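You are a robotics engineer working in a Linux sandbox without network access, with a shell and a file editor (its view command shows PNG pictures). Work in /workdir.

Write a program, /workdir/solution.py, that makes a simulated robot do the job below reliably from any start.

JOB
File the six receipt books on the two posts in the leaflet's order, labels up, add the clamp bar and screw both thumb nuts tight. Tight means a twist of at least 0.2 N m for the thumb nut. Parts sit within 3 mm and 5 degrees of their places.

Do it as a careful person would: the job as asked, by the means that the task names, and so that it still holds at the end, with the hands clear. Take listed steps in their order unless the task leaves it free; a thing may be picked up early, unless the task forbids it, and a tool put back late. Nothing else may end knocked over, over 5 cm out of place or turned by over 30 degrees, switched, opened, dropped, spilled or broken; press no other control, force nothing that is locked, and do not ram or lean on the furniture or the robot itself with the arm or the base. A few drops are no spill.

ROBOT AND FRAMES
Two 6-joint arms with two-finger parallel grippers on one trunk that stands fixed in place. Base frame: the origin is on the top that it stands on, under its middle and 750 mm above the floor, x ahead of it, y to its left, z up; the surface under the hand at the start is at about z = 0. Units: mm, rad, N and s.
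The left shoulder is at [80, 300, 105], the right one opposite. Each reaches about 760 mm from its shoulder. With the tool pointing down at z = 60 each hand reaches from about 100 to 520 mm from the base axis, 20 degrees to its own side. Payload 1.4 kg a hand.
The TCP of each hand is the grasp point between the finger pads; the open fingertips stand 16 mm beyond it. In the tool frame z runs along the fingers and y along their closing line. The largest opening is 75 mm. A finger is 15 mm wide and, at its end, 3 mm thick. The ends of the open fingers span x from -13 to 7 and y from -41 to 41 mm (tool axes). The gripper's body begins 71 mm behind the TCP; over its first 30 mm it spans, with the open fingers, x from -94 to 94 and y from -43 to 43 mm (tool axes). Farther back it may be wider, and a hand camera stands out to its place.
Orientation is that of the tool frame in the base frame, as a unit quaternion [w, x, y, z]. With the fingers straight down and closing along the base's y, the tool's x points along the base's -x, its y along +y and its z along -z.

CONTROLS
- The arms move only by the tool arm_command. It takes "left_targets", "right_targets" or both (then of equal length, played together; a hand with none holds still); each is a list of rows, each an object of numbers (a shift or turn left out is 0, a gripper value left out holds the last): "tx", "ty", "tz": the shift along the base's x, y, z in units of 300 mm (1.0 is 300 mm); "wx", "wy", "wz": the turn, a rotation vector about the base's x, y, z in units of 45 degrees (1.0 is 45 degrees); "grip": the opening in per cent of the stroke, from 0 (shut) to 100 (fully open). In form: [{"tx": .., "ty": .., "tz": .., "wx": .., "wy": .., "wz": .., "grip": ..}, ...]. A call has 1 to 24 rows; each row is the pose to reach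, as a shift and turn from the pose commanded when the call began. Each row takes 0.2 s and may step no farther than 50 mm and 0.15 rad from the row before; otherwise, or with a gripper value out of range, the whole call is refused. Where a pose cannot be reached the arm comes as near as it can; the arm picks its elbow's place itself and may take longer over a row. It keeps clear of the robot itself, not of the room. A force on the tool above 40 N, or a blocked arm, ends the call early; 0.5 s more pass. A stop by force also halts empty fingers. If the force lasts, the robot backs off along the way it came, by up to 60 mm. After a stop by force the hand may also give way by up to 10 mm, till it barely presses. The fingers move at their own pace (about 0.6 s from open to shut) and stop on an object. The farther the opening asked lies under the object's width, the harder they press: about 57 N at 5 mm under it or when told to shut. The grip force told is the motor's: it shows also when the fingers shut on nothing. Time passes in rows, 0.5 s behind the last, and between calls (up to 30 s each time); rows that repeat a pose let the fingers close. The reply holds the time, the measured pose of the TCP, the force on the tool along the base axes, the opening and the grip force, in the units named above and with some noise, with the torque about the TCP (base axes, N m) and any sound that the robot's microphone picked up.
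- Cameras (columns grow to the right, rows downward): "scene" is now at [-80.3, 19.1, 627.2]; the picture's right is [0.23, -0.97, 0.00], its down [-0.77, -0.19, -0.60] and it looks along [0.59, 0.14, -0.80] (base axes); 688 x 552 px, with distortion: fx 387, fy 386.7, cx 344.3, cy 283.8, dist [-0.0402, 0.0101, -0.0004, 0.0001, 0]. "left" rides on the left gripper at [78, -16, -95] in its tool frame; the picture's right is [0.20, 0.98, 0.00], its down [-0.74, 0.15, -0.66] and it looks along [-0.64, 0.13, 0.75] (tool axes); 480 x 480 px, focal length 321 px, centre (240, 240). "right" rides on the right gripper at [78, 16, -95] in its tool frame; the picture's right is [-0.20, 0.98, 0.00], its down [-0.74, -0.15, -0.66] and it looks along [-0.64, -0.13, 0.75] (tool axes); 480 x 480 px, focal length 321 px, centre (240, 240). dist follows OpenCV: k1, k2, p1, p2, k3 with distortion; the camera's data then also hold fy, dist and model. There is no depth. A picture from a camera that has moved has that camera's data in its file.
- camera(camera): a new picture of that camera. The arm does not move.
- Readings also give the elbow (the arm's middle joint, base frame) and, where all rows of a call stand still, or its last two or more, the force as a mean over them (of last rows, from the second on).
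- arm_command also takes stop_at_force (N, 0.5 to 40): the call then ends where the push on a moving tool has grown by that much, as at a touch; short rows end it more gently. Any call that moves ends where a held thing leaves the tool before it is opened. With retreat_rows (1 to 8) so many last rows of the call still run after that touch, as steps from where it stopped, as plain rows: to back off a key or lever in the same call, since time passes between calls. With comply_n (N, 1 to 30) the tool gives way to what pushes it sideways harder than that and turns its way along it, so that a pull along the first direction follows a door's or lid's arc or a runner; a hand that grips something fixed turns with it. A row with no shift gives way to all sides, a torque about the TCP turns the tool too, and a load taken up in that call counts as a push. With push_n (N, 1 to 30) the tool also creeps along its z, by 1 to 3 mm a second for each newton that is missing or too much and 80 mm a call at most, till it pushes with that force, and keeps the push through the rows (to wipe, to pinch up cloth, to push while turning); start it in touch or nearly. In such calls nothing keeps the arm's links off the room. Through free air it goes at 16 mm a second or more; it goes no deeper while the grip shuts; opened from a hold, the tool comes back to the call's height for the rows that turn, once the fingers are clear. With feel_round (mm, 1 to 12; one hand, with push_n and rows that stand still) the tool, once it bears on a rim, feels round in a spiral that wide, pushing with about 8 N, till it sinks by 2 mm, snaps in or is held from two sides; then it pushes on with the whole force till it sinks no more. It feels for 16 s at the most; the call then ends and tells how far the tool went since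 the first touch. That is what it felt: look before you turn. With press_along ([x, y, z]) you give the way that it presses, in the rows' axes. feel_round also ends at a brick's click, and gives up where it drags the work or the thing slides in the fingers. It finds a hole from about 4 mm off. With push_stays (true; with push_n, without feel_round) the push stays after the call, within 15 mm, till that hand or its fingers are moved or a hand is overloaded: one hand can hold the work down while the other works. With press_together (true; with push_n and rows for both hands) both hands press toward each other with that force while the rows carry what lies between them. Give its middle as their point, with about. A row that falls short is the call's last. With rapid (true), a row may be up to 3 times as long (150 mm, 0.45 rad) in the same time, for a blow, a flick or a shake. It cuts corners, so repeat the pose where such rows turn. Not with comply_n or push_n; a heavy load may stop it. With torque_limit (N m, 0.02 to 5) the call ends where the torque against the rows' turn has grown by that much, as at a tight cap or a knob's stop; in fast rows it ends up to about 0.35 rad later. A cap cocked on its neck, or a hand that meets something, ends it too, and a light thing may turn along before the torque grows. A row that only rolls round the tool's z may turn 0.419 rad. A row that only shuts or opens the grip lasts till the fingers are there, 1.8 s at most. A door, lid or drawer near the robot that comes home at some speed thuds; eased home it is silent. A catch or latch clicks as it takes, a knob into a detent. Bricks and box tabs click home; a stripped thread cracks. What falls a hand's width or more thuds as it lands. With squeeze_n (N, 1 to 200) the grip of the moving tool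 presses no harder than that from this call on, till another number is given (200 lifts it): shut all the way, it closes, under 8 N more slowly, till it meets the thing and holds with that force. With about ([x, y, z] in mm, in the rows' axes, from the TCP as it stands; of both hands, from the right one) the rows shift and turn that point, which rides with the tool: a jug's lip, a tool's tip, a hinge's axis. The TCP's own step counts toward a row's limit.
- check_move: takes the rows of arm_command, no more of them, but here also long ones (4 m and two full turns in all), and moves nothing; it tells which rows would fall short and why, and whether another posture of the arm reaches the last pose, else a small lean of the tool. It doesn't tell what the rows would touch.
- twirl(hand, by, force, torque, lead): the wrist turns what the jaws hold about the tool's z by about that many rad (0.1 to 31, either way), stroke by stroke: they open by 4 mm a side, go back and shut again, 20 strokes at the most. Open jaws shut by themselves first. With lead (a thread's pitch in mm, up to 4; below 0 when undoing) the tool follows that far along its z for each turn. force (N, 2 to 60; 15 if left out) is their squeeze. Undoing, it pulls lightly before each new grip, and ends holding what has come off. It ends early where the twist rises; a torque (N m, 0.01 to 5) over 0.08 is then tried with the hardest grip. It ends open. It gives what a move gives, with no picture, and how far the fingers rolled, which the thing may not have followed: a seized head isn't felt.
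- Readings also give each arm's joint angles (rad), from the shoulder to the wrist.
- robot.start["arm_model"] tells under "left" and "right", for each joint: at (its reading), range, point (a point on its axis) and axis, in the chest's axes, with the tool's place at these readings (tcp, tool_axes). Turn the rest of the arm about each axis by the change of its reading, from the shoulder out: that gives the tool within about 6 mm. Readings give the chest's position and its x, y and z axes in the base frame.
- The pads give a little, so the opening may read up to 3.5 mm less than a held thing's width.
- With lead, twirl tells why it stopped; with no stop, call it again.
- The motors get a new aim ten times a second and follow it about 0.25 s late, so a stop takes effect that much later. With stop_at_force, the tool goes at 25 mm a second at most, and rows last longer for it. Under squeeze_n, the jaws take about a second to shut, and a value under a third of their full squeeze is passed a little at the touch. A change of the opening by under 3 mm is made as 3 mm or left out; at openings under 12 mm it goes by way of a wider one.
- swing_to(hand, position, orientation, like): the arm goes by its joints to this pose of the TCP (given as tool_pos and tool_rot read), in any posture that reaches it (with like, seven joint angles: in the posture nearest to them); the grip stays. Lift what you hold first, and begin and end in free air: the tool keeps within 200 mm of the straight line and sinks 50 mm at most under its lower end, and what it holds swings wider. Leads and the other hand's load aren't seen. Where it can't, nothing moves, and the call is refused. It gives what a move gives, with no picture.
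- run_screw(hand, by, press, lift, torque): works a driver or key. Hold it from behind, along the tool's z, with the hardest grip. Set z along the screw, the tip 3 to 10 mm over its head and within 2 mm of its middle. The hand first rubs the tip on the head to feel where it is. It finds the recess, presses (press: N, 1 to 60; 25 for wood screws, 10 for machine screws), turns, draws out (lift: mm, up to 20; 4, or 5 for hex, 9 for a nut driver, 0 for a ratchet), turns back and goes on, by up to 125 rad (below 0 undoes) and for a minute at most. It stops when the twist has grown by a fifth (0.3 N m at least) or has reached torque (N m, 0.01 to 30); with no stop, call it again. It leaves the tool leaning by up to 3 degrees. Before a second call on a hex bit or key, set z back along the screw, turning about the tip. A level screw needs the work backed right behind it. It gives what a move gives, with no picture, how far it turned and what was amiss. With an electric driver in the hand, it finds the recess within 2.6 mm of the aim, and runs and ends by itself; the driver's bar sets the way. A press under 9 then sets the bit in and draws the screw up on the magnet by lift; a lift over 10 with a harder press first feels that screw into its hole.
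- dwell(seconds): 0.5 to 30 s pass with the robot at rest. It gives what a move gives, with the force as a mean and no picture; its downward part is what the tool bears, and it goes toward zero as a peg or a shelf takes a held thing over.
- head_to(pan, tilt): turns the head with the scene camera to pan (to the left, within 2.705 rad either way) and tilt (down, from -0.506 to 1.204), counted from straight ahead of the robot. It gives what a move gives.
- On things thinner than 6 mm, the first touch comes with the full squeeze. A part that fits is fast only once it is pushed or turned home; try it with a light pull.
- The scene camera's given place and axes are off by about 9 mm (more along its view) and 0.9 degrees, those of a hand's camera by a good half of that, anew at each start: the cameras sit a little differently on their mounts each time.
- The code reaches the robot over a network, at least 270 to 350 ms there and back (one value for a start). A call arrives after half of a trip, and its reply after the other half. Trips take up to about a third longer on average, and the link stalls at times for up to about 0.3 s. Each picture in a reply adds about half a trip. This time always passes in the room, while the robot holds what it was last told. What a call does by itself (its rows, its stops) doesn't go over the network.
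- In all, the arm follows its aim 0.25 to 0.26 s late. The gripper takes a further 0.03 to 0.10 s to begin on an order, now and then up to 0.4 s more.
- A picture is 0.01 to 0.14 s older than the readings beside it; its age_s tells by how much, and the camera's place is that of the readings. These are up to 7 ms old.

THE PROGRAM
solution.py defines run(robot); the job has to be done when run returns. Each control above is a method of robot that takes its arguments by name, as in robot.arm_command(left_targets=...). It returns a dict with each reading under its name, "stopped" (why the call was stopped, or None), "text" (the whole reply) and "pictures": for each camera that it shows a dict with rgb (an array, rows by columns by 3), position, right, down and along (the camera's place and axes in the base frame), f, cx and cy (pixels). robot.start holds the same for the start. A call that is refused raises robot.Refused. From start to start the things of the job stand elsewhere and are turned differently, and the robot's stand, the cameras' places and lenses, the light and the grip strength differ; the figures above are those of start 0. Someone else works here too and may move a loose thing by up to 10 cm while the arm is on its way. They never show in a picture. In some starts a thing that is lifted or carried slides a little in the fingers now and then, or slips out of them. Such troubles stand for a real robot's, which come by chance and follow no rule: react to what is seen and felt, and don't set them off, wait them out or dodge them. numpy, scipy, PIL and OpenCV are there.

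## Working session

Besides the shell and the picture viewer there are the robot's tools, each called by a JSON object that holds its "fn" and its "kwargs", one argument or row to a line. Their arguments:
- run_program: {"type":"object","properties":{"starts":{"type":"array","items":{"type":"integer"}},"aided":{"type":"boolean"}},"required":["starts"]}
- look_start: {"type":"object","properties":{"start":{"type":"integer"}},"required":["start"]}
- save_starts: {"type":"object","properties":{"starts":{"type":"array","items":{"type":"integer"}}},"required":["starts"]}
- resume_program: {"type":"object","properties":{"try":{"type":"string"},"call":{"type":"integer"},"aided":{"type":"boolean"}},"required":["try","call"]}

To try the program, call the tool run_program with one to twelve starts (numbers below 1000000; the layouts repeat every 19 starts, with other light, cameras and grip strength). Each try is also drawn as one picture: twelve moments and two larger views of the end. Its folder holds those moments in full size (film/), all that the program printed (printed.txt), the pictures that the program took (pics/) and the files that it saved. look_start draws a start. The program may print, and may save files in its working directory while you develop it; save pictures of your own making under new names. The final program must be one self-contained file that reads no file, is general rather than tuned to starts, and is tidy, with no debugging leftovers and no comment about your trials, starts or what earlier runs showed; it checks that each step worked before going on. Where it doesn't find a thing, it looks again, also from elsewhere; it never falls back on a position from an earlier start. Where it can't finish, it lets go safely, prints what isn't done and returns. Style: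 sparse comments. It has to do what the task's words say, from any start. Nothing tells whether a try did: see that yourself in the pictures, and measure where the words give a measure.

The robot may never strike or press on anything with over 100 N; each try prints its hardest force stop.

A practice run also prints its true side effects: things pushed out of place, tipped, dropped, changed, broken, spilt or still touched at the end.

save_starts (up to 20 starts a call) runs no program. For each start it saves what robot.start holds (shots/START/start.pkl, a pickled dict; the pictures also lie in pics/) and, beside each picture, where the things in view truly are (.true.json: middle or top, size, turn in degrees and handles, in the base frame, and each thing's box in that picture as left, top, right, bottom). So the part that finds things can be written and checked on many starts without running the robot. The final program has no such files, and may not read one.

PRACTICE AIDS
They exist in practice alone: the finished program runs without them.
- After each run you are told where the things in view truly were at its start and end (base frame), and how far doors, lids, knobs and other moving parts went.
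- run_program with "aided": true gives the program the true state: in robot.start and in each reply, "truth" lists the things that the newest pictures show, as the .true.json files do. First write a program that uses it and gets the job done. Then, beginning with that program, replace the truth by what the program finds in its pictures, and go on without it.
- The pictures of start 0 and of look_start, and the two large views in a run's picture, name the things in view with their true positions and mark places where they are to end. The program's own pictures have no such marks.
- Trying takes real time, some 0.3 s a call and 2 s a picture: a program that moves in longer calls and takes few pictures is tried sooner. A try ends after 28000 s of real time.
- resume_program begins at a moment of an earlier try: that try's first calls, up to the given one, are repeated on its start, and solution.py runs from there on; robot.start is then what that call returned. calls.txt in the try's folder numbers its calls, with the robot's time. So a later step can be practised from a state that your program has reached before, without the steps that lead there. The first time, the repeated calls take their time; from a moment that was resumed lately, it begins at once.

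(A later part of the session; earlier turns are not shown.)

```bash
cd /workdir; cat src/40_parts.py
```

```text
# Sizes in mm. Each part's frame has its origin in its underside, x along its length and z up.
POST_X, POST_Y, POST_RADIUS, POST_TOP = 40.0, 14.0, 2.2, 103.0
BOARD, PLATE, BOOK, BAR = 8.0, 16.0, 12.0, 4.0
STACK = PLATE + 6 * BOOK
STEEPEST = rad([50, 38, 0])
NUT_OPENING, NUT_TRAVEL, THREAD_PITCH = 32.0, 4.3, 0.8


def resting(rolls, yaws, middle):
    """Poses about the origin; rolls are (angle about the part's x, height of its middle)."""
    return [flat(0, 0, z, rad(yaw)) @ turn(X * rad(roll)) @ pose(-Z * middle) for roll, z in rolls for yaw in yaws]


def fingertips_at(P, yaw, pitch):
    return downward(P, yaw, pitch) @ pose(-Z * FINGER_TIP[2])


class Grasp:
    """A tool pose in the part's frame.

    fits tells whether the part can be filed from it, squared how the closing fingers turn the part."""

    def __init__(self, tool, width, cost, fits=True, squared=np.eye(4)):
        self.tool, self.held = squared @ tool, inv(tool)
        self.width, self.cost, self.fits = width, cost, fits


class Part:
    POLISH, LEVEL, LOOK = (30, 30, 6, 6, 6, 10), 4, (240, 0)

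    @property
    def kind(self):
        return self.name

    @property
    def middle(self):
        return self.boxes[0].mean(0)

    def corners(self):
        return np.vstack([corners(*box) for box in self.boxes])

    def cloud(self):
        """Points about 10 mm apart that fill the part."""
        grids = [np.meshgrid(*[np.linspace(a, b, int((b - a) / 12) + 2) for a, b in box.T]) for box in self.boxes]
        return np.vstack([np.reshape(grid, (3, -1)).T for grid in grids])

    def grasp_frame(self, T):
        return levelled(T, self.middle) if tilt_of(T) < rad(self.LEVEL) else T

    def lowest(self, T):
        P = self.corners()
        return P[(P @ T[2, :3]).argmin()]


class Book(Part):
    AREA, STEP, SURE, UPRIGHT = 4000, 3.0, 0.55, rad(25)
    HOLES = [[-POST_X, POST_Y, 0], [POST_X, POST_Y, 0]]
    LYING = resting([(0, BOARD)], range(0, 360, 10), 0)

    def __init__(self, index, month, tint):
        self.name, self.tint, self.tab = f'{month} book', tint, -60.0 + 24 * index
        self.seats = [pose([0, 0, PLATE + BOOK * index])]
        self.boxes = np.array([[[-75, -24, 0], [75, 24, BOOK]], [[self.tab - 11, -29, 8], [self.tab + 11, -24, BOOK]]])
        x, y0, y1, z = 55.5, -19.1, 5.1, BOOK
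        front = line([-75, -24, z], [75, -24, z], Y)
        self.face = np.vstack([
            line([-x, y0, z], [x, y0, z], -Y), line([-x, y1, z], [x, y1, z], Y),
            line([-x, y0, z], [-x, y1, z], -X, 2), line([x, y0, z], [x, y1, z], X, 2),
            ring([-POST_X, POST_Y, z], 3.2, True), ring([POST_X, POST_Y, z], 3.2, True),
            line([-75, -24, z], [-75, 24, z], X), line([75, -24, z], [75, 24, z], -X),
            front[abs(front[:, 0] - self.tab) > 18]])

    def colour(self, view):
        return view.tinted(*self.tint)

    def outline(self, eye):
        z = 0 if eye[1] > 24 else BOOK
        return np.vstack([self.face, line([-75, 24, z], [75, 24, z], -Y)])

    def grasps(self, T):
        return [Grasp(fingertips_at([x, 0, 3 + abs(pitch) / 15], yaw, rad(pitch)), 48, abs(x) / 15 + abs(pitch) / 8,
                      abs(x) < 30)
                for x in (0, -12, 12, -24, 24, -50, 50) if abs(x - self.tab) > 22
                for yaw in (0, np.pi) for pitch in (0, 10, -10, 20, -20, 30)]


class Post:
    """What shows of a post above some height, in the base's frame."""

    def __init__(self, x, low):
        self.foot, self.top = np.array([[x, POST_Y, low], [x, POST_Y, POST_TOP - POST_RADIUS]])

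    def colour(self, view):
        return view.dark()

    def outline(self, eye):
        side = unit(np.cross(Z, eye - self.top))
        up = unit(np.cross(eye - self.top, side))
        edges = [rod_side(self.foot, self.top, POST_RADIUS, eye, s * side, 2, False) for s in (-1, 1)]
        for a in rad([-50, -25, 0, 25, 50]):
            out = up * np.cos(a) + side * np.sin(a)
            edges.append([np.r_[self.top + POST_RADIUS * out, np.cross(out, unit(eye - self.top)), -out, 0]])
        return np.vstack(edges)


class Base(Part):
    name = 'base'
    AREA, STEP, SURE = 14000, 3.0, 0.5
    LYING = resting([(0, 0)], range(0, 360, 10), 0)
    POLISH = (30, 30, 3, 0.5, 0.5, 10)

    def __init__(self):
        self.filed, self.posts = [], [Post(x, PLATE + 4) for x in (-POST_X, POST_X)]
        self.frame = np.array([[[-94.8, -44.7, 2], [94.8, 44.7, PLATE]]] + [
            [[x - 2.5, POST_Y - 2.5, PLATE], [x + 2.5, POST_Y + 2.5, POST_TOP]] for x in (-POST_X, POST_X)])

    @property
    def boxes(self):
        return np.vstack([self.frame] + [part.boxes + part.seats[0][:3, 3] for part in self.filed])

    @property
    def top(self):
        """The height of what a part would come to lie on."""
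        return PLATE + BOOK * sum(isinstance(part, Book) for part in self.filed)

    def colour(self, view):
        return view.dark()

    def outline(self, eye):
        E = np.vstack([box_outline(*self.frame[0], 2, eye, 4)] + [post.outline(eye) for post in self.posts])
        for lo, hi in self.boxes[3:]:
            E = E[~behind(E[:, :3], eye, lo - 1.5, hi + 1.5)]
        return E


class Bar(Part):
    name = 'clamp bar'
    AREA, STEP, SURE, UPRIGHT = 600, 1.5, 0.4, rad(25)
    HOLES, LOOK = [[-POST_X, 0, 0], [POST_X, 0, 0]], (180, 0)
    LYING = resting([(0, 17)], range(0, 180, 10), 10) + resting([(99, 8)], range(0, 360, 10), 10)
    boxes = np.array([[[-17.3, -5.8, BAR], [17.3, 5.8, 20]], [[-60, -9, 0], [60, 9, BAR]]])
    seats = [flat(0, POST_Y, STACK, yaw) for yaw in (0, np.pi)]

    def colour(self, view):
        return view.dark()

    def outline(self, eye):
        """The plate's sides mirror the desk, so its face alone counts unless it is seen edge on."""
        handle, plate = self.boxes
        if abs(unit(eye)[2]) > 0.3:
            (x, y, _), z = plate[1], BAR * (eye[2] > 0)
            steel = [ring([end, 0, z], 2.95, True, 12, False) for end in (-POST_X, POST_X)]
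            for s in (-1, 1):
                steel += [line([-x, s * y, z], [x, s * y, z], -s * Y, 4, False),
                          line([s * x, -y, z], [s * x, y, z], -s * X, 3, False)]
        else:
            steel = [box_outline(*plate, 0.2, eye, 4, False)]
        steel, black = np.vstack(steel), box_outline(*handle, 0.1, eye, 2)
        return np.vstack([steel[~behind(steel[:, :3], eye, *handle)],
                          black[~behind(black[:, :3], eye, plate[0], plate[1] - Z)]])

    def grasp_frame(self, T):
        """A bar that leans a little is squared up by the closing fingers."""
        roll = np.arctan2(T[2, 1], T[2, 2])
        if abs(roll) > rad(45):
            return T
        return T @ pose(self.middle) @ turn(-X * roll) @ pose(Z * 7 * abs(roll) - self.middle)

    def grasps(self, T):
        if tilt_of(T) < rad(45):
            return [Grasp(fingertips_at([0, 0, 8.5 + abs(pitch) / 12], yaw, rad(pitch)), 12, abs(pitch) / 8)
                    for yaw in (0, np.pi) for pitch in (0, 10, -10, 20, -20, 30)]
        up = np.sign(T[2, 1])
        plate, low_edge = pose(Z * BAR / 2) @ turn(-X * up * np.pi / 2), pose(-Y * up * 9)
        return [Grasp(plate @ fingertips_at([x, 0, 0], yaw, rad(pitch)), BAR, abs(x) / 15 + abs(pitch) / 8 + lean / 15,
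                      False, low_edge @ turn(-X * up * rad(lean)) @ inv(low_edge))
                for x in (-32, 32, -45, 45) for yaw in (0, np.pi) for pitch in (0, 15, -15) for lean in (0, 9, 18, 27)]


class Nut(Part):
    kind = 'thumb nut'
    AREA, STEP, SURE, UPRIGHT = 500, 1.5, 0.6, rad(60)
    HOLES, LEVEL, POLISH, LOOK = [[0, 0, 0]], 5, (30, 30, 6, 2, 2, 2), (160, 20)
    LYING = (resting([(0, 7.5), (0, 15.5), (180, 7.5)], [0], 7.5)
             + resting([(20, 9), (48, 11), (90, 12.5), (130, 11)], range(0, 360, 30), 7.5))
    RADIUS, HEIGHT, COLLAR = 12.85, 15.0, 5.5
    boxes = np.array([[[-11.5, -11.5, COLLAR], [11.5, 11.5, HEIGHT]], [[-5, -5, 0], [5, 5, COLLAR]]])

    def __init__(self, name, x):
        self.name = f'{name} thumb nut'
        self.seats = [pose([x, POST_Y, STACK + BAR])]

    def colour(self, view):
        return view.tinted(44, 20, 0.6)

    def outline(self, eye):
        edges, side = [], np.cross(Z, eye)
        for z, radius, facing in ((self.HEIGHT, self.RADIUS, eye[2] > self.HEIGHT),
                                  (self.COLLAR, self.RADIUS, eye[2] < self.COLLAR), (0, 6.3, eye[2] < 0)):
            E = ring([0, 0, z], radius, False, int(2.6 * radius))
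            wall = ((E[:, :3] - eye) * E[:, 6:9]).sum(1) > 0
            E[:, 9] = (wall != facing) & (z > 0)
            if z == 0 and not facing:
                wall &= norm((E[:, :3] + (eye - E[:, :3]) * self.COLLAR / max(eye[2], 1))[:, :2], axis=1) > 13
            edges.append(E[wall | facing])
        if not -10 < eye[2] < self.HEIGHT + 10:
            edges.append(ring([0, 0, self.HEIGHT if eye[2] > 0 else 0], 2.6, True, 12, False))
        if norm(eye[:2]) > 2 * self.RADIUS:
            edges += [rod_side(Z * self.COLLAR, Z * self.HEIGHT, self.RADIUS, eye, s * side, 2) for s in (-1, 1)]
        return np.vstack(edges)

    def grasp_frame(self, T):
        """A tipped nut's x is turned toward where it leans."""
        if tilt_of(T) < rad(self.LEVEL):
            return levelled(T, self.middle)
        return T @ turn(Z * np.arctan2(-T[2, 1], -T[2, 0]))

    def grasp(self, yaw, pitch):
        return Grasp(fingertips_at([0, 0, 6.5 + abs(pitch) / 20], rad(yaw), rad(pitch)), 25, abs(pitch) / 12)

    def grasps(self, T):
        if tilt_of(T) < rad(self.LEVEL):
            return [self.grasp(yaw, pitch) for yaw in range(0, 360, 20) for pitch in (0, 10, 20, 30, 36, -10)]
        T, grasps = self.grasp_frame(T), []
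        toward = np.arctan2(T[1, 2], T[0, 2])
        for lean, side in itertools.product(rad(np.arange(-18, 39, 7)), (-1, 1)):
            tool = fingertips_at(apply(T, self.middle), toward + (side > 0) * np.pi, side * lean) @ pose(Z * 5)
            lowest = apply(tool, corners([-6, 0, 16], [7, 0, 16]))[:, 2].min()
            grasps.append(Grasp(inv(T) @ raised(tool, max(0, 3 - lowest)), 25, abs(tilt_of(T) - lean) * 4, False))
        return grasps


def levelled(T, point):
    """The pose stood upright about a point of the part."""
    upright = turn(unit(np.cross(T[:3, 2], Z)) * tilt_of(T)) @ pose(R=T[:3, :3])
    return pose(apply(T, point)) @ upright @ pose(-point)


BOOKS = [Book(i, month, tint) for i, (month, tint) in enumerate([
    ('January', (219, 22, 0.35)), ('February', (47, 10, 0.57)), ('March', (139, 30, 0.3)),
    ('April', (3, 11, 0.45)), ('May', (268, 24, 0.22)), ('June', (24, 9, 0.6))])]
```

```bash
cd /workdir; cat src/50_calib.py src/60_desk.py
```

```text
def finger_tips(views, arm):
    """Directions of both finger tips in the hand camera: they stay dark while the background changes."""
    bright = np.sort([view.image.sum(2) for view in views], 0)[-2]
    view, tips = views[0], []
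    for P in apply(inv(arm.mount), open_tips()):
        u, v = np.clip(np.rint(P[:2] / P[2] * view.focal + view.centre), 60, 420).astype(int)
        patch = cv2.resize(bright[v - 60:v + 60, u - 60:u + 60], None, fx=4, fy=4, interpolation=cv2.INTER_LINEAR)
        dark = patch < np.median(patch[:120]) * 0.72
        labels = cv2.connectedComponents(dark.astype(np.uint8))[1]
        rows, columns = np.nonzero(labels == np.bincount(labels[-1][dark[-1]], minlength=2)[1:].argmax() + 1)
        if len(rows) < 2000 or rows.min() < 8:
            return None
        top = rows < rows.min() + 12
        tips.append([u - 60 + (columns[top].mean() - 1.5) / 4, v - 60 + (rows.min() - 2) / 4])
    return (np.array(tips) - view.centre) / view.focal


def open_tips():
    return (FINGER_TIP + Y * OPEN / 2) * [[1, -1, 1], [1, 1, 1]]


def carried(J, lever):
    """Twists (columns) moved to a point that lies lever away."""
    return np.vstack([J[:3] + np.cross(J[3:].T, lever).T, J[3:]])


def calibrate(arms, tips, sightings, places):
    """Fits the arms' joint offsets, their camera mounts, their feet and the parts' places to what was seen.

    A sighting is (arm, joint angles, part, its pose in the camera frame, covariance in the base's axes)."""
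    parts = list(dict.fromkeys(s[2] for s in sightings))
    column = {arm: 15 * i for i, arm in enumerate(arms)}
    column.update({part: 15 * len(arms) + 6 * i for i, part in enumerate(parts)})
    size = 15 * len(arms) + 6 * len(parts)
    spread = np.r_[rad([1.5, 2, 2, 2, 2, 3]), 6, 6, 6, rad([0.6] * 3), 10, 10, 10]

    def add(r, covariance, limit, *blocks):
        J = np.zeros((len(r), size))
        for at, block in blocks:
            J[:, at:at + block.shape[1]] = block
        W = np.linalg.inv(covariance)
        W = W / (1 + r @ W @ r / limit ** 2)
        normal[:] += J.T @ W @ J
        pull[:] += J.T @ W @ r

    for limit in (100, 100, 30, 10, 6, 4, 4, 4, 4, 4):
        normal, pull = np.zeros((size, size)), np.zeros(size)
        for arm in arms:
            at = column[arm]
            add(np.r_[arm.offsets, gap(arm.given_mount, arm.mount), arm.shift], np.diag(spread ** 2), 100,
                (at, np.eye(15)))
            add(gap(arm.tool, arm.pose_at(arm.home))[:3], np.eye(3) * 4 ** 2, 100,
                (at, arm.chain(arm.home + arm.offsets)[1][:3]), (at + 12, np.eye(3)))
            for tip, seen in zip(open_tips(), tips.get(arm, ())):
                P = apply(inv(arm.mount), tip)
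                J = np.c_[np.eye(2), -P[:2] / P[2]] / P[2] @ arm.mount[:3, :3].T
                J = J @ carried(np.eye(6), tip - arm.mount[:3, 3])[:3]
                add(P[:2] / P[2] - seen, np.eye(2) * 0.0015 ** 2, 2 * limit, (at + 6, -J))
        for arm, q, part, seen, covariance in sightings:
            tool, J = arm.pose_at(q), arm.chain(q + arm.offsets)[1]
            camera = tool @ arm.mount
            T = camera @ seen
            mount = carried(np.kron(np.eye(2), tool[:3, :3]), T[:3, 3] - camera[:3, 3])
            add(gap(places[part], T), covariance, limit, (column[part], -np.eye(6)),
                (column[arm], np.c_[carried(J, T[:3, 3] - tool[:3, 3]), mount, np.eye(6)[:, :3]]))
        for part in parts:
            T, on_board = places[part], isinstance(part, Book)
            r = np.r_[T[2, 3] - BOARD * on_board, -T[1, 2], T[0, 2]]
            add(r, np.diag([0.4, rad(0.15), rad(0.15)]) ** 2, limit if on_board else 100, (column[part] + 2, np.eye(3)))
        step = -np.linalg.solve(normal + 1e-6 * np.eye(size), pull)
        for arm in arms:
            x = step[column[arm]:]
            arm.offsets, arm.mount, arm.shift = arm.offsets + x[:6], moved(arm.mount, x[6:12]), arm.shift + x[12:15]
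        for part in parts:
            places[part] = moved(places[part], step[column[part]:])


def hand_boxes(opening):
    fingers = [np.sort(np.array([[x, opening / 2, z0], [8, opening / 2 + thick, z1]]) * [1, side, 1], 0)
               for x, thick, z0, z1 in ((-7, 4, 6, 16), (-14, 6, -4, 6), (-25, 10, -16, -4), (-48, 20, -40, -16),
                                        (-75, 28, -71, -40)) for side in (-1, 1)]
    return np.array(fingers + [[[-94, -55, -200], [94, 55, -71]]])


def distance_to_boxes(P, boxes):
    outside = np.maximum(np.maximum(boxes[:, 0] - P[:, None], P[:, None] - boxes[:, 1]), 0)
    return np.sqrt((outside ** 2).sum(2).min()) if len(P) else np.inf


class Desk:
    """What is known of the things on the desk, and how to move and look among them."""

    def __init__(self, robot):
        self.robot = robot
        self.arms = [Arm(robot, side) for side in ('left', 'right')]
        self.base, self.bar = Base(), Bar()
        self.nuts = [Nut('first', -POST_X), Nut('second', POST_X)]
        self.parts = [*BOOKS, self.bar, *self.nuts]
        self.places, self.examined, self.decoys, self.last_seen = {}, set(), [], {}
        self.overview, self.head_error = None, np.eye(4)
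        self.spots_seen = [(450, -270), (450, 270)]
        self.set_borders()

    def obstacles(self, *without):
        return np.vstack([np.zeros((0, 3))] + [apply(T, part.cloud()) for part, T in self.places.items()
                                               if part not in without])

    def clearance(self, tool, opening, points, held=None, floor=0):
        """Distance of the hand and what it holds from the points, the desk top and the work area's borders."""
        near = points[norm(points - apply(tool, [0, 0, -50]), axis=1) < 200]
        room = 60
        for T, boxes in [(tool, hand_boxes(opening))] + [(tool @ H, part.boxes) for part, H in (held or {}).items()]:
            x, y, z = apply(T, boxes[:, CORNERS, [0, 1, 2]].reshape(-1, 3)).T
            beside = np.max([np.minimum(y - self.sides[0], self.sides[1] - y) + 0.6 * z, z - 110, 250 - x], 0)
            room = min(room, distance_to_boxes(apply(inv(T), near), boxes), z.min() - floor, beside.min(),
                       (self.far_edge + 0.5 * z - x).min())
        return room

    def travel(self, arm, goal, opening=None):
        for other in self.arms:
            if other is not arm:
                self.park(other)
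        self.go(arm, goal, opening)

    def go(self, arm, goal, opening):
        """Goes to joint angles by the lowest way that keeps clear of things."""
        if goal is None:
            raise Failed('out of reach')
        points, ends = self.obstacles(), (arm.pose, arm.pose_at(goal))
        width = max(arm.opening, opening or 0)
        rooms = [self.clearance(T, width, points, arm.held) for T in ends]
        ways = []
        for height, radius in itertools.product(range(0, 221, 20), (0, 190)):
            path = []
            for T in ends:
                out = np.r_[T[:2, 3] - arm.foot, 0]
                shift = Z * max(0, height - T[2, 3]) + unit(out) * max(0, radius - norm(out))
                if norm(shift) > 3:
                    path.append(arm.reach(pose(shift) @ T))
            path.append(goal)
            if any(q is None for q in path) or radius and all(norm(T[:2, 3] - arm.foot) > radius for T in ends):
                continue
            steps = [a + (b - a) * s for a, b in zip([arm.q] + path, path)
                     for s in np.linspace(0, 1, int(abs(b - a).max() / 0.05) + 2)]
            spare = min(self.clearance(T, width, points, arm.held) + 2
                        - min(30, *[room + 0.25 * norm((T - end)[:3, 3]) for room, end in zip(rooms, ends)])
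                        for T in map(arm.pose_at, steps))
            if spare > max([-20] + [way[0] for way in ways]) and (not any(map(arm.cramped, steps)) or arm.allows(path)):
                ways.append((spare, path))
                if spare >= 0:
                    break
        if not ways:
            raise Failed('no clear way')
        path = ways[-1][1]
        stopped = arm.follow([q for q in path[:-1] for _ in (0, 1)] + [goal], 25 if arm.held else 35, opening)
        if stopped:
            raise Failed(stopped)

    def park(self, arm):
        side = np.sign(arm.foot[1])
        T = downward([140, 500 * side, 150], rad(68) * side)
        if norm(arm.pose[:3, 3] - T[:3, 3]) > 60:
            self.go(arm, arm.reach(T), None if arm.held else OPEN)

    def look(self, arm):
        view = View(arm.look(), arm.pose @ arm.mount)
        view.cover_hand(arm.pose, arm.opening)
        view.solids = {part: arm.pose @ H for part, H in arm.held.items()}
        return view.balance(arm.cast)

    def viewpoint(self, arm, P, swing, distance, pitch=0, lean=0, margin=25):
        """Joint angles that show P clear of the fingers, with the camera swung round from straight outward."""
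        out, points = unit(np.r_[P[:2] - arm.foot, 0]), self.obstacles()
        for farther, more in itertools.product((0, 40, 80), (0, 10, -10, 20, -20, 30, 40)):
            T = downward([0, 0, 0], np.arctan2(out[1], out[0]) + rad(swing), rad(pitch))
            T = turn(np.cross(out, Z) * rad(lean + more)) @ T
            T = pose(P - apply(T @ arm.mount, unit(np.array([0, -0.35, 1])) * (distance + farther))) @ T
            q = arm.solve(T, 0.06)
            if q is not None and not arm.cramped(q) and self.clearance(T, OPEN, points) > margin:
                return q
        return None

    def over_base(self, P, margin):
        return self.base in self.places and (abs(apply(inv(self.places[self.base]), P)[:2]) - [95, 45]).max() < margin

    def candidates(self, view, part, marks, within, keep=1):
        """Fits of the part near some marks, best first, without those that have proved false."""
        spots = patches(view, part, 0)
        if part in self.last_seen:
            spots = [P for P in patches(view, part, self.base.top - BOARD) if self.over_base(P, 10)][:3] + spots
        spots = [P for P in spots if not len(marks) or norm(marks - P[:2], axis=1).min() < within]
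        taken = [(other, T[:2, 3]) for other, T in self.places.items() if other is not part] + self.decoys
        taken += [(other, apply(self.places[self.base], other.seats[0][:3, 3])[:2]) for other in self.base.filed]
        fits = [fit for P in spots[:8] for fit in match(view, part, P)[:keep] if fit.score > 0.35]
        return sorted((fit for fit in fits if not any(
            other.kind == part.kind and norm(xy - fit.T[:2, 3]) < 15 for other, xy in taken)), key=lambda fit: -fit.score)

    def survey(self):
        """Finds the base and the loose parts with the head camera, and notes those that have moved."""
        for arm in self.arms:
            self.park(arm)
        picture = self.robot.camera(camera='scene')['pictures']['scene']
        view = self.overview = View(picture, self.head_error @ camera_pose(picture))
        view.balance(colour_cast([view]))
        busy = self.base.filed + [part for arm in self.arms for part in arm.held]
        loose = [self.base] + [part for part in self.parts if part not in busy]
        for part in sorted(loose, key=lambda part: (part.AREA < 1000, part not in self.places)):
            T = self.places.get(part)
            if T is None or not search(view, part, [T], 6, 1.5)[0][0] > 0.25:
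                marks = [S[:2, 3] for other, S in self.places.items() if other.AREA > 1000 > part.AREA]
                fits = self.candidates(view, part, np.array(marks), 250)
                if fits and (T is None or norm(gap(T, fits[0].T)[:2]) > 12):
                    self.places[part] = T = fits[0].T
                    self.examined.discard(part)
            if T is not None:
                for box in part.boxes:
                    view.cover(apply(T, corners(*box)), 0)
        view.blocked[:] = 0
        self.set_borders()

    def set_borders(self):
        """The desk is taken to be free as far as parts have been seen to lie."""
        self.spots_seen += [self.places[part][:2, 3] for part in self.examined if part in self.places]
        x, y = np.array(self.spots_seen + [T[:2, 3] for T in self.places.values()]).T
        self.far_edge, self.sides = x.max() + 80, (y.min() - 110, y.max() + 110)

    def calibrate(self):
        """Looks at the books and the base in many postures to learn where the hands and cameras truly are."""
        marks = [part for part in [self.base, *BOOKS] if part in self.places]
        looks, tips, rough = [], {}, dict(self.places)
        for arm in self.arms:
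            books = sorted(marks[1:], key=lambda part: abs(norm(self.places[part][:2, 3] - arm.foot) - 230))
            far = min(books, key=lambda part: abs(norm(self.places[part][:2, 3] - arm.foot) - 380))
            plan = [(books[0], 200, [(0, -15), (80, 0), (-80, 0)]), (far, 200, [(-60, 0), (0, 25), (60, 0)]),
                    (self.base, 260, [(75, 0), (0, 15), (-75, 0)])]
            views = []
            for part, distance, angles in plan:
                for swing, lean in angles:
                    q = self.viewpoint(arm, apply(self.places[part], Z * 20), swing, distance, 0, lean, 45)
                    if q is not None:
                        self.travel(arm, q, OPEN)
                        views.append(View(arm.look(), arm.pose @ arm.mount))
                        views[-1].cover_hand(arm.pose, OPEN, 20)
                        looks.append((arm, arm.q, views[-1]))
            if len(views) < 3:
                raise Failed('too few views')
            arm.cast = colour_cast(views)
            seen = finger_tips([view.balance(arm.cast) for view in views], arm)
            if seen is not None:
                tips[arm] = seen
        for span, grow in ((44, 20), (12, 3)):
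            sightings = []
            for arm, q, view in looks:
                view.T, view.blocked[:] = arm.pose_at(q) @ arm.mount, 0
                view.cover_hand(arm.pose_at(q), OPEN, grow)
                for part in marks:
                    T = self.places[part]
                    shown = view.visible(view.project(apply(T, outline_in(view, part, T)[:, :3]))).mean()
                    if shown > 0.55 and norm(T[:3, 3] - view.eye) < 380:
                        guesses = [T @ turn(Z * rad(a)) for a in (-5, 0, 5)]
                        fit = Fit([view], part, search(view, part, guesses, span, 4, 1)[0][1])
                        if fit.score > 0.6:
                            sightings.append((arm, q, part, inv(view.T) @ fit.T, fit.covariance(0.5, 0.12)))
            log('sightings', [(s[0].side[0], s[2].name[:3]) for s in sightings])
            if any(sum(s[0] is arm for s in sightings) < 3 for arm in self.arms):
                raise Failed('too few sightings')
            calibrate(self.arms, tips, sightings, self.places)
        self.examined = {s[2] for s in sightings}
        self.align_head(rough, self.examined)

    def align_head(self, rough, known):
        """Corrects the head camera by the parts whose places are now known, and the other places with it."""
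        view, given = self.overview, self.overview.T
        pixels = np.vstack([view.project(apply(rough[part], part.corners()[:8])) for part in known])
        points = np.vstack([apply(self.places[part], part.corners()[:8]) for part in known])
        others = {part: view.project(apply(T, part.middle)) for part, T in rough.items() if part not in known}

        def misfit(x):
            view.T = moved(given, x)
            return np.r_[(view.project(points) - pixels).ravel(), x / [9, 9, 9, 0.02, 0.02, 0.02]]

        view.T = moved(given, least_squares(misfit, np.zeros(6), loss='soft_l1', x_scale='jac').x)
        self.head_error = view.T @ inv(given) @ self.head_error
        for part, uv in others.items():
            self.places[part] = pose(view.ground(uv, 14) - apply(rough[part], part.middle)) @ rough[part]

    def views_of(self, P, distance, pitch):
        """Two views of a point from different sides."""
        for arm in sorted(self.arms, key=lambda arm: norm(P[:2] - arm.foot)):
            views = []
            for swings in ((45, 70, 20), (-45, -70, -20, 0)):
                goals = (self.viewpoint(arm, P, swing, distance, pitch) for swing in swings)
                q = next((q for q in goals if q is not None), None)
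                if q is not None:
                    self.travel(arm, q, None if arm.held else OPEN)
                    views.append(self.look(arm))
            if views:
                return views
        return []

    def examine(self, part, P):
        """Looks closely at how a part near P lies; tells whether it is there."""
        views = self.views_of(P, *part.LOOK)
        guesses = [fit.T for view in views for fit in self.candidates(view, part, P[None, :2], 130, 3)[:4]]
        guesses += [levelled(T, part.middle) for T in guesses[:1] if tilt_of(T) < rad(35)]
        if part in self.last_seen and self.over_base(P, 0):
            guesses += [T for view in views[:1]
                        for T in edge_search(view, part, [self.places[self.base] @ part.seats[0]], 6, 9, 1.5, 2)]
        found = [fit_together(views, part, T) for T in guesses]
        log('   examine', part.name, P, *[f'\n        {s:.2f} {show(T)}' for s, T in sorted(found, key=lambda f: -f[0])[:4]])
        score, T = max(found, key=lambda f: f[0], default=(0, None))
        if score > part.SURE:
            self.places[part] = T
            self.examined.add(part)
            self.set_borders()
        return part in self.examined

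    def locate(self, part):
        """Makes sure that it is known how a part lies."""
        if part in self.examined:
            return
        self.decoys = []
        last = self.last_seen.get(part, np.array([400, 0, 0]))
        if part in self.last_seen and self.over_base(last, 30):
            self.places.pop(part, None)
            if self.examine(part, apply(self.places[self.base], part.seats[0][:3, 3])):
                return
        for _ in range(3):
            if part not in self.places:
                self.survey()
            if part not in self.places:
                break
            if self.examine(part, apply(self.places[part], part.middle)):
                return
            self.decoys.append((part, self.places.pop(part)[:2, 3]))
        self.decoys = []
        grid = np.array(list(itertools.product((180, 330, 480), range(-450, 451, 150), [12])), float)
        for P in [np.r_[last[:2], 12]] + sorted(grid, key=lambda P: norm((P - last)[:2])):
            if self.sides[0] < P[1] < self.sides[1] and self.examine(part, P):
                return
        raise Failed('it is nowhere to be seen')

    def bare_desk(self):
        """For points on the desk, how far the overview shows it bare around them."""
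        view = self.overview
        P = np.stack(np.meshgrid(np.arange(0, 600, 4), np.arange(-600, 600, 4), [0], indexing='ij'), -1)[:, :, 0]
        pixels = sample(view.image, view.project(P))
        bare = (off_desk_colour(pixels) < 0.035) & (pixels.mean(2) > 70) & (pixels.mean(2) < 205)
        bare = cv2.morphologyEx(np.uint8(bare & in_work_area(P)), cv2.MORPH_CLOSE, np.ones((2, 2), np.uint8))
        room = 4 * cv2.distanceTransform(bare, cv2.DIST_L2, 3)
        return lambda Q: sample(room, (Q[None, :, 1::-1] + [600, 0]) / 4)[0]
```

```bash
cd /workdir; cat src/70_plan.py
```

```text
HOVER = 65.0
SPREAD = 16.0
Plan = namedtuple('Plan', 'cost arm grasp')


class Planner(Desk):
    """Chooses arms, grasps and spots."""

    def strain(self, arm, *poses):
        """What it costs an arm to take these poses; infinite where it can't."""
        cost = 0
        for T in poses:
            q = arm.solve(T, 0.05)
            if q is None:
                return np.inf
            cost = max(cost, 12 * max(0, 0.3 - arm.room(q)) + 3 * arm.cramped(q))
        return cost

    def pick_cost(self, arm, part, T, grasp, points):
        frame = part.grasp_frame(T)
        tool = frame @ grasp.tool
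        cost = self.strain(arm, tool, tool @ pose(-Z * 30))
        if cost == np.inf:
            return cost
        room = self.clearance(tool, grasp.width + SPREAD, points, floor=apply(frame, part.lowest(frame))[2] - 1)
        return cost + max(0, 2.5 - room) * 4 if room > 0.5 else np.inf

    def seat_cost(self, arm, tool, seat, base):
        """The cost of filing a part, with the tool given in the part's frame."""
        tool = base @ seat @ tool
        return self.strain(arm, tool, raised(tool, POST_TOP + 8 - seat[2, 3]))

    def filings(self, part, base):
        """The plans by which an upright part can be filed, wherever it is taken from."""
        plans, costs = [], {}
        for arm, grasp in itertools.product(self.arms, part.grasps(np.eye(4))):
            if not grasp.fits:
                continue
            if isinstance(part, Nut):
                key = arm, round(grasp.tool[2, 2], 2), grasp.tool[2, 0] > 0
                if key not in costs:
                    costs[key] = self.stroke(arm, grasp.tool, part, base, rad(45))[0]
                cost = costs[key]
            else:
                cost = min(self.seat_cost(arm, grasp.tool, seat, base) for seat in part.seats)
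            plans.append(Plan(cost + grasp.cost, arm, grasp))
        return sorted((plan for plan in plans if plan.cost < np.inf), key=lambda plan: plan.cost)

    def stroke(self, arm, tool, nut, base, wanted):
        """Cost, first pose of the nut and angle of the best clockwise stroke with the tool so placed on the nut."""
        count, seat = 24, base @ nut.seats[0]
        step, points = 2 * np.pi / count, apply(base, self.bar.cloud() + self.bar.seats[0][:3, 3])
        seats = [seat @ turn(-Z * step * i) for i in range(count)]
        costs = [self.strain(arm, raised(S @ tool, 20), S @ tool)
                 + max(0, 1 - self.clearance(S @ tool, NUT_OPENING, points)) for S in seats] * 2
        options = [(max(costs[i:i + n + 1]) + 4 * (wanted / step / n - 1), i, n)
                   for i in range(count) for n in range(3, round(wanted / step) + 1)]
        cost, i, n = min(options)
        return cost, seats[i], n * step

    def turning(self, nut, base):
        """Cost, arm, tool pose on the nut, the nut's first pose and the angle of the best strokes to screw it with."""
        options = []
        for arm, pitch in itertools.product(self.arms, (0, 15, 25, 35)):
            tool = nut.grasp(0, pitch).tool
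            cost, start, angle = self.stroke(arm, tool, nut, base, rad(165))
            options.append((cost + pitch / 12, arm, tool, start, angle))
        return min(options, key=lambda option: option[0])

    def direct(self, part, T, filings):
        """The plans that take the part from T straight to the posts."""
        if tilt_of(part.grasp_frame(T)) > part.UPRIGHT:
            return []
        points, plans = self.obstacles(part), []
        for plan in filings:
            if not plans or plan.cost < min(other.cost for other in plans) + 4:
                cost = self.pick_cost(plan.arm, part, T, plan.grasp, points)
                if cost < np.inf:
                    plans.append(Plan(plan.cost + cost, plan.arm, plan.grasp))
        return sorted(plans, key=lambda plan: plan.cost)

    def allowed(self, arm, tool):
        """Whether the hand keeps clear of the robot's own body on its way down to a pose."""
        tool = pose(8 * unit(np.r_[arm.foot - tool[:2, 3], 0])) @ tool
        path = [arm.reach(tool @ pose(-Z * back)) for back in (HOVER, 30, 0)]
        return all(q is not None for q in path) and (not arm.cramped(path[-1]) or arm.allows(path))

    def first_allowed(self, part, plans, count):
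        frame = part.grasp_frame(self.places[part])
        return list(itertools.islice((plan for plan in plans[:12] if self.allowed(plan.arm, frame @ plan.grasp.tool)),
                                     count))

    def laid_down(self, H, part, xy, yaw):
        """The tool pose that sets a part held at H as upright as may be on the desk at xy."""
        lean = unit(np.cross(Z, H[:3, 2])) * (np.pi - tilt_of(H))
        tool = downward([0, 0, 0], yaw) @ turn(np.clip(lean, -STEEPEST, STEEPEST))
        tool = pose(np.r_[xy, 0] - apply(tool @ H, part.middle)) @ tool
        return raised(tool, -apply(tool @ H, part.lowest(tool @ H))[2])

    def spot_for(self, arm, part, H, filings):
        """Cost and tool pose of the best place to lay a held part so that it can be taken anew and filed."""
        bare, points = self.bare_desk(), self.obstacles(part)
        feet = [arm.foot, filings[0].arm.foot] if filings else [arm.foot]
        spots = np.array(list(itertools.product(range(140, 460, 20), range(-440, 441, 20), [0])), float)
        spots = spots[bare(spots) > 30, :2]
        order = np.argsort(np.max([abs(norm(spots - foot, axis=1) - 300) for foot in feet], 0)
                           + np.maximum(0, 210 - norm(spots, axis=1)))
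        options = []
        for xy in spots[order[:80]]:
            for yaw in rad(np.arange(0, 360, 30)):
                tool = self.laid_down(H, part, xy, yaw)
                T = levelled(tool @ H, part.middle)
                T = raised(T, -T[2, 3])
                if bare(apply(T, part.cloud())).min() < 18:
                    continue
                cost = self.strain(arm, tool, raised(tool, 40))
                if cost < np.inf and self.clearance(tool, OPEN, points, {part: H}, floor=-50) > 10:
                    after = self.direct(part, T, filings[:40])
                    options.append((cost + (after[0].cost if after else 50), tool))
            if sum(cost < 50 for cost, _ in options) >= 4 or len(options) > 30:
                break
        options.sort(key=lambda option: option[0])
        return next((option for option in options[:8] if self.allowed(arm, option[1])), (np.inf, None))

    def relays(self, part, filings):
        """The plans that lay the part down elsewhere first."""
        T, points = self.places[part], self.obstacles(part)
        plans = []
        for arm in self.arms:
            picks = [(self.pick_cost(arm, part, T, grasp, points) + grasp.cost, grasp) for grasp in part.grasps(T)]
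            picks = [Plan(cost, arm, grasp) for cost, grasp in sorted(picks, key=lambda pick: pick[0]) if cost < np.inf]
            for plan in self.first_allowed(part, picks, 2):
                cost = self.spot_for(arm, part, plan.grasp.held, filings)[0]
                plans.append(Plan(plan.cost + cost, arm, plan.grasp))
        return sorted((plan for plan in plans if plan.cost < np.inf), key=lambda plan: plan.cost)

    def plan(self, part):
        """The best plan, and whether it files the part at once."""
        filings = self.filings(part, self.places[self.base])
        if not filings:
            raise Failed('the posts are out of reach')
        for plan in self.first_allowed(part, self.direct(part, self.places[part], filings), 1):
            return plan, True
        self.survey()
        for plan in self.relays(part, filings):
            return plan, False
        self.examined.discard(part)
        raise Failed('no hand can take it')
```

```bash
cd /workdir; cat src/80_job.py
```

```text
SQUEEZE, HARDEST = 40.0, 200.0
SNUG, TIGHT = 0.25, 0.32
ATTEMPTS = 7


class Hands(Planner):
    """Takes parts, and lays them down."""

    def refit(self, arm, part, span):
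        """Looks at a part that lies about where it is thought to, and notes its pose."""
        view, T = self.look(arm), self.places[part]
        starts = edge_search(view, part, swivelled(T, -3, 0, 3), span, span, 1.0 if span < 8 else 2.0, 3)
        fit = max((Fit([view], part, start, (5, 3, 2, 2), T, part.POLISH) for start in starts),
                  key=lambda fit: fit.score, default=None)
        log('   refit', part.name, *(fit and (round(fit.score, 2), fit.count, g6(gap(T, fit.T))) or ()))
        if not fit or fit.score < part.SURE:
            self.examined.discard(part)
            raise Failed('it is not where it was')
        self.places[part] = fit.T

    def pick(self, part, plan):
        """Takes and lifts a part; returns the view of it in the fingers."""
        arm, grasp = plan.arm, plan.grasp
        planned = part.grasp_frame(self.places[part])

        def tool(back):
            T = part.grasp_frame(self.places[part])
            if isinstance(part, Nut):
                T = pose(apply(self.places[part], part.middle) - apply(planned, part.middle)) @ planned
            return T @ grasp.tool @ pose(-Z * back)

        self.travel(arm, arm.reach(tool(HOVER)), OPEN)
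        self.refit(arm, part, 12)
        arm.glide(tool(30), 20)
        self.refit(arm, part, 3)
        self.examined.discard(part)
        arm.glide(tool(24), grip=min(OPEN, grasp.width + SPREAD))
        arm.glide(tool(3), 10)
        arm.settle(tool(0), 0.8, 2)
        log('   at grasp', g6(gap(arm.pose, tool(0))))
        arm.grip(0, squeeze_n=SQUEEZE)
        log('   opening', arm.opening, arm.squeeze)
        if not grasp.width - 5 < arm.opening < grasp.width + 3:
            raise Failed('the fingers missed it')
        arm.held = {part: grasp.held}
        P = self.last_seen[part] = self.places.pop(part)[:3, 3]
        arm.glide(raised(arm.pose, max(35, (POST_TOP + 20 - P[2]) * self.over_base(P, 0))), 10)
        return self.check_hold(arm, part)

    def check_hold(self, arm, part):
        """Looks how the part sits in the fingers; returns the view."""
        view, T = self.look(arm), arm.pose @ arm.held[part]
        fit = Fit([view], part, T, (8, 5, 3, 2, 2), sigma=(8, 8, 8, 6, 6, 6))
        if fit.score < 0.8:
            turned = [moved(T, np.r_[0, 0, 0, arm.pose[:3, 1] * rad(angle)]) for angle in range(-15, 16, 5)]
            fit = max([fit] + [Fit([view], part, start, (5, 3, 2, 2), sigma=(8, 8, 8, 6, 6, 6))
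                               for start in edge_search(view, part, turned, 8, 8, 1.0)], key=lambda fit: fit.score)
        H = inv(arm.pose) @ fit.T
        log('   hold', round(fit.score, 2), fit.count, g6(gap(arm.held[part], H)), arm.opening, arm.squeeze)
        if fit.score < part.SURE or arm.squeeze < 5:
            raise Failed('it slipped')
        arm.held[part], view.solids[part] = H, fit.T
        return view

    def let_go(self, arm, part):
        self.last_seen[part] = (arm.pose @ arm.held.pop(part))[:3, 3]
        arm.grip(arm.opening + 14)

    def lay_down(self, arm, part):
        H = arm.held[part]
        tool = self.spot_for(arm, part, H, self.filings(part, self.places[self.base]))[1]
        if tool is None:
            raise Failed('there is no room to lay it down')
        self.travel(arm, arm.reach(raised(tool, 35)))
        arm.glide(raised(tool, 6), 10)
        arm.glide(raised(tool, -4), 3)
        log('   laid', show(tool @ H), g6(gap(tool, arm.pose)), arm.force)
        T = levelled(arm.pose @ H, part.middle)
        self.places[part] = raised(T, -T[2, 3])
        if tilt_of(arm.pose @ H) < rad(10):
            self.examined.add(part)
        self.let_go(arm, part)
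        arm.glide(arm.pose @ pose(-Z * 40), 15)

    def withdraw(self, arm):
        """Lets go of what is not held fast and rises clear of the posts."""
        arm.note(self.robot.dwell(seconds=0.5))
        if arm.squeeze < 5 or arm.opening < 2:
            for part in list(arm.held):
                self.let_go(arm, part)
        try:
            if not arm.held and arm.squeeze > 5:
                arm.grip(arm.opening + 14)
            if arm.pose[2, 3] < 140:
                arm.glide(raised(arm.pose, 145 - arm.pose[2, 3]))
        except Failed:
            arm.rows([np.r_[0, 0, 10 * k, 0, 0, 0] for k in range(1, 5)])

    def recover(self):
        """Frees the hands after a mishap and looks the desk over anew."""
        for arm in self.arms:
            self.withdraw(arm)
        self.survey()
        for arm in self.arms:
            for part in list(arm.held):
                self.lay_down(arm, part)


class Job(Hands):
    """Files the parts and tightens the nuts."""

    def prepare(self):
        """Gets an overview, from other angles of the head if need be, and calibrates the arms by it."""
        for pan, tilt in ((0, 1.0), (0.15, 0.9), (-0.15, 1.1), (0, 0.8)):
            self.places, self.head_error = {}, np.eye(4)
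            self.robot.head_to(pan=pan, tilt=tilt)
            try:
                self.survey()
                if self.base in self.places and sum(book in self.places for book in BOOKS) > 2:
                    return self.calibrate()
            except Failed as failure:
                log('FAILED prepare', failure)
                for arm in self.arms:
                    self.withdraw(arm)
        raise Failed('the base and the books could not be sighted')

    def on_posts(self, part, T, base):
        """Whether a part at T has gone down its posts."""
        for seat in part.seats:
            off = inv(base @ seat) @ T
            holes = apply(off, part.HOLES) - part.HOLES
            if norm(holes[:, :2], axis=1).max() < 5.5 and abs(holes[:, 2]).max() < 10 and tilt_of(off) < rad(9):
                return True
        return False

    def sight_shift(self, arm, view, part, seat):
        """How far beside its seat to hold the part so that the posts' tips show."""
        H, base = arm.held[part], self.places[self.base]
        tool = base @ raised(seat, POST_TOP + 8 - seat[2, 3]) @ inv(H)
        options = []
        for radius, angle in itertools.product((20, 30, 40, 55, 70), range(0, 360, 30)):
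            shift = base[:3, :3] @ rot(Z * rad(angle)) @ X * radius
            if arm.solve(pose(shift) @ tool) is not None:
                counts = []
                for slack in (0.8, 1.1):
                    T = arm.pose @ inv(pose(shift * slack) @ tool) @ base
                    E = outline_in(view, self.base, T)
                    E = E[view.visible(view.project(apply(T, E[:, :3]))) & (E[:, 2] > POST_TOP - 12)]
                    counts += [(norm(E[:, :2] - P[:2], axis=1) < 5).sum() for P in apply(seat, part.HOLES)]
                options.append((min(counts) + 0.3 * np.mean(counts) - radius / 10, shift))
        if not options:
            raise Failed('the posts are out of reach')
        return max(options, key=lambda option: option[0])[1]

    def fit_base(self, view):
        """The base's pose as this view shows it."""
        T, fits = self.places[self.base], []
        for angles, span, rise, step in (((0,), 7, 6, 1.0), ((-4, -2, 0, 2, 4), 18, 12, 1.5)):
            fits += [Fit([view], self.base, start, (4, 3, 2, 2), prior=T, sigma=(15, 15, 5, 1, 1, 3))
                     for start in edge_search(view, self.base, swivelled(T, *angles), span, rise, step)]
            fit = max(fits, key=lambda fit: fit.score, default=None)
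            log('   base', *(fit and (round(fit.score, 2), fit.count, g6(gap(T, fit.T)), np.sqrt(np.diag(np.linalg.inv(fit.information + 1e-6 * np.eye(6))))[:3]) or ()))
            if fit and fit.score > 0.66:
                break
        if not fit or fit.score < self.base.SURE:
            self.examined.discard(self.base)
            raise Failed('the base is not where it was')
        self.places[self.base] = flat(*fit.T[:2, 3], 0, yaw_of(fit.T))
        return fit.T

    def seat_for(self, arm, part):
        """The part's seat, turned as suits the way it is held."""
        base, tool = self.places[self.base], inv(arm.held[part])
        if isinstance(part, Nut):
            cost, start, _ = self.stroke(arm, tool, part, base, rad(45))
            seat = inv(base) @ start
        else:
            cost, seat = min(((self.seat_cost(arm, tool, S, base), S) for S in part.seats), key=lambda s: s[0])
        if cost == np.inf:
            raise Failed('it cannot be filed as it is held')
        return seat

    def thread(self, arm, part, view):
        """Sights the posts past the held part and works it onto them; returns the base's pose and the seat."""
        def tool(z):
            return base @ raised(seat, z - seat[2, 3]) @ inv(arm.held[part])

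        def entered():
            log('      at', g6(gap(raised(seat, -seat[2, 3]), inv(base) @ arm.pose @ arm.held[part])), arm.force)
            return apply(inv(base) @ arm.pose @ arm.held[part], part.HOLES)[:, 2].max() < POST_TOP - 3

        def wobble(z, radius):
            step = arm.step_to(tool(z))
            arm.rows([step * (k + 1) / 24 + circling(k / 5, min(radius, k / 2, (23 - k) / 2)) for k in range(24)])

        for _ in range(3):
            base, seat = self.places[self.base], self.seat_for(arm, part)
            beside = pose(self.sight_shift(arm, view, part, seat))
            log('   shift', beside[:3, 3])
            self.travel(arm, arm.reach(beside @ tool(POST_TOP + 22)))
            arm.settle(beside @ tool(POST_TOP + 10), passes=1)
            base = self.fit_base(self.check_hold(arm, part))
            arm.settle(tool(POST_TOP + 4), 0.5)
            entered()
            wobble(POST_TOP - 6, 2.0)
            if not entered():
                arm.glide(tool(POST_TOP + 2), 4)
                wobble(POST_TOP - 6, 4.0)
            if not entered():
                arm.rows([np.zeros(6)] * 2, push_n=8, feel_round=4, press_along=[0, 0, -1])
                log('   FELT', arm.reply['stopped'])
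            view = self.check_hold(arm, part)
            if entered():
                return base, seat
            arm.glide(raised(arm.pose, 20), 8)
            view = self.check_hold(arm, part)
        raise Failed('it does not go onto the posts')

    def put_on(self, arm, part, view):
        """Files a held part, and looks whether it sits."""
        base, seat = self.thread(arm, part, view)
        tool = base @ seat @ inv(arm.held[part])
        if isinstance(part, Nut):
            tool = raised(tool, NUT_TRAVEL - 1.5)
            arm.glide(tool, 2)
            log('   nut down', g6(gap(tool, arm.pose)), arm.force)
            arm.rows(self.arc(arm, raised(base @ seat, NUT_TRAVEL), inv(arm.held[part]), 0, rad(45), 0.07))
            log('   nut turned', show(inv(base) @ arm.pose @ arm.held[part]), arm.force)
        else:
            posts = apply(base, [[x, POST_Y, POST_TOP] for x in (-POST_X, POST_X)])
            tool = raised(tool, -2)
            while distance_to_boxes(apply(inv(tool), posts), hand_boxes(OPEN)[-1:]) < 3:
                tool = raised(tool, 1)
            arm.glide(tool, 7)
            log('   down', g6(gap(seat, inv(base) @ arm.pose @ arm.held[part])), arm.force)
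        self.let_go(arm, part)
        arm.glide(raised(arm.pose, max(22, POST_TOP + 12 - self.last_seen[part][2])))
        view = self.look(arm)
        view.solids = {self.base: base}
        fit = max((Fit([view], part, start, (5, 3, 2, 2), sigma=(3, 3, 4, 4, 4, 4))
                   for start in edge_search(view, part, [base @ seat], 3, 6, 1.0, 3)),
                  key=lambda fit: fit.score, default=None)
        log('   seated', *(fit and (round(fit.score, 2), g6(gap(seat, inv(base) @ fit.T))) or ()))
        if not fit or fit.score < part.SURE or not self.on_posts(part, fit.T, base):
            raise Failed('it does not sit')

    def bring(self, part):
        """Gets a part onto the posts, by way of a spot on the desk where no hand can do it at once."""
        for _ in range(5):
            self.locate(part)
            if self.on_posts(part, self.places[part], self.places[self.base]):
                self.last_seen[part] = self.places.pop(part)[:3, 3]
                return self.examined.discard(part)
            plan, at_once = self.plan(part)
            log(part.name, show(self.places[part]), plan.arm.side, round(plan.cost, 1), plan.grasp.tool[:3, 3], plan.grasp.tool[:3, 2], 'direct' if at_once else 'RELAY')
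            view = self.pick(part, plan)
            if at_once:
                return self.put_on(plan.arm, part, view)
            self.lay_down(plan.arm, part)
        raise Failed('it cannot be taken so that it fits')

    @staticmethod
    def arc(arm, start, tool, a, b, rate):
        """Rows that turn the tool clockwise about a nut's axis from angle a to b."""
        path = [arm.reach(start @ turn(-Z * x) @ tool) for x in np.linspace(a, b, int(abs(b - a) / rate) + 2)]
        if any(q is None for q in path):
            raise Failed('out of reach')
        return [gap(arm.chain(path[0])[0], arm.chain(q)[0]) for q in path[1:]]

    def sight_nut(self, arm, nut, start):
        """Where a nut sits on its post as the hand sees it, turned like start, and how high above its seat."""
        view = self.look(arm)
        view.solids = {nut: start}
        seat = self.fit_base(view) @ nut.seats[0]
        view.solids = {}
        fit = max((Fit([view], nut, raised(seat, z), (4, 3, 2, 2), sigma=(0.5, 0.5, 4, 2, 2, 2)) for z in (0, 3, 6)),
                  key=lambda fit: fit.score)
        log('   nut seen', round(fit.score, 2), g6(gap(seat, fit.T)))
        if fit.score < nut.SURE:
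            raise Failed('it is not on its post')
        return flat(*fit.T[:3, 3], yaw_of(start)), fit.T[2, 3] - seat[2, 3]

    def screw(self, nut):
        """Runs a nut down its post and tightens it."""
        cost, arm, tool, start, angle = self.turning(nut, self.places[self.base])
        log('screw', nut.name, cost, arm.side, tool[:3, 2], deg(angle))
        if cost == np.inf:
            raise Failed('it is out of reach')
        self.travel(arm, arm.reach(raised(start @ tool, 32)), NUT_OPENING + 12)
        start, height = self.sight_nut(arm, nut, start)
        arm.glide(raised(start @ tool, 14), grip=NUT_OPENING + 4)
        arm.glide(raised(start @ tool, 2), 6, grip=NUT_OPENING + 2)
        lowest, turns_left = start[2, 3] - height - 0.5, (height + 5) / THREAD_PITCH
        gentle, stops = 2 * (nut in self.base.filed), 0
        reached, stopped = 0, True
        while stops < 2:
            if turns_left < 0:
                raise Failed('it does not get tight')
            if stopped or norm(gap(arm.pose, start @ tool)[:3]) > 3:
                arm.grip(NUT_OPENING)
                if reached > 0.05:
                    arm.rows(self.arc(arm, start, tool, reached, 0, 0.14))
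                arm.settle(start @ tool, 0.7, 2)
                arm.grip(0, squeeze_n=HARDEST)
            if not 20 < arm.opening < 27:
                raise Failed('the fingers missed it')
            end = min(angle, 1.15) if gentle else angle
            rows = self.arc(arm, start, tool, 0, end, 0.05 if gentle else 0.135)
            sink = np.r_[0, 0, min(THREAD_PITCH * end / (2 * np.pi), start[2, 3] - lowest), 0, 0, 0]
            stopped = arm.rows([row - sink * (k + 1) / len(rows) for k, row in enumerate(rows)],
                               torque_limit=TIGHT if gentle else SNUG)
            reached = end / 2 - wrap(yaw_of(arm.pose @ inv(tool)) - yaw_of(start) + end / 2)
            log('      stroke', gentle, round(deg(reached), 1), g6(gap(start @ turn(-Z * reached) @ tool, arm.pose))[:3], arm.force, arm.reply[f'{arm.side}_ft_torque'], arm.opening, arm.squeeze, stopped and stopped[:70])
            if stopped and 'torque' not in stopped:
                raise Failed(stopped)
            turns_left -= max(reached, 0.5) / (2 * np.pi)
            start = raised(start, -sink[2] * reached / end)
            stops = stops + 1 if stopped and gentle else 0
            gentle = 2 if stopped else max(gentle - 1, 0)
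            if not stopped:
                back = self.arc(arm, start, tool, end, 0, 0.28)
                rows = [np.zeros(6)] + back + back[-1:] * 3
                stopped = arm.rows(rows, [NUT_OPENING] * (len(rows) - 1) + [0], rapid=True)
                reached = 0
        probe(self, arm, start, tool, reached)
        arm.grip(NUT_OPENING + 2)
        arm.glide(raised(arm.pose, 30))
        if self.sight_nut(arm, nut, start)[1] > 2.5:
            raise Failed('it is stuck above the bar')

    def fit(self, part):
        """Does the step for one part, trying anew after mishaps."""
        for attempt in range(ATTEMPTS):
            try:
                if attempt:
                    self.recover()
                self.locate(self.base)
                if part not in self.base.filed:
                    self.bring(part)
                if isinstance(part, Nut):
                    self.screw(part)
                if part not in self.base.filed:
                    self.base.filed.append(part)
                return
            except Failed as failure:
                log('FAILED', part.name, failure)
                reason = failure
        raise Failed(f'{part.name}: {reason}')

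    def stand_back(self):
        """Lays down what the hands hold and takes them away from the work."""
        for arm in self.arms:
            self.withdraw(arm)
            for part in list(arm.held):
                with suppress(Failed):
                    self.lay_down(arm, part)
            with suppress(Failed):
                self.park(arm)


def run(robot):
    job = Job(robot)
    try:
        job.prepare()
        for part in job.parts + job.nuts[:1]:
            job.fit(part)
    except Failed as failure:
        print(f'Stopped - {failure}. Not done:', ', '.join(p.name for p in job.parts if p not in job.base.filed))
    job.stand_back()
```

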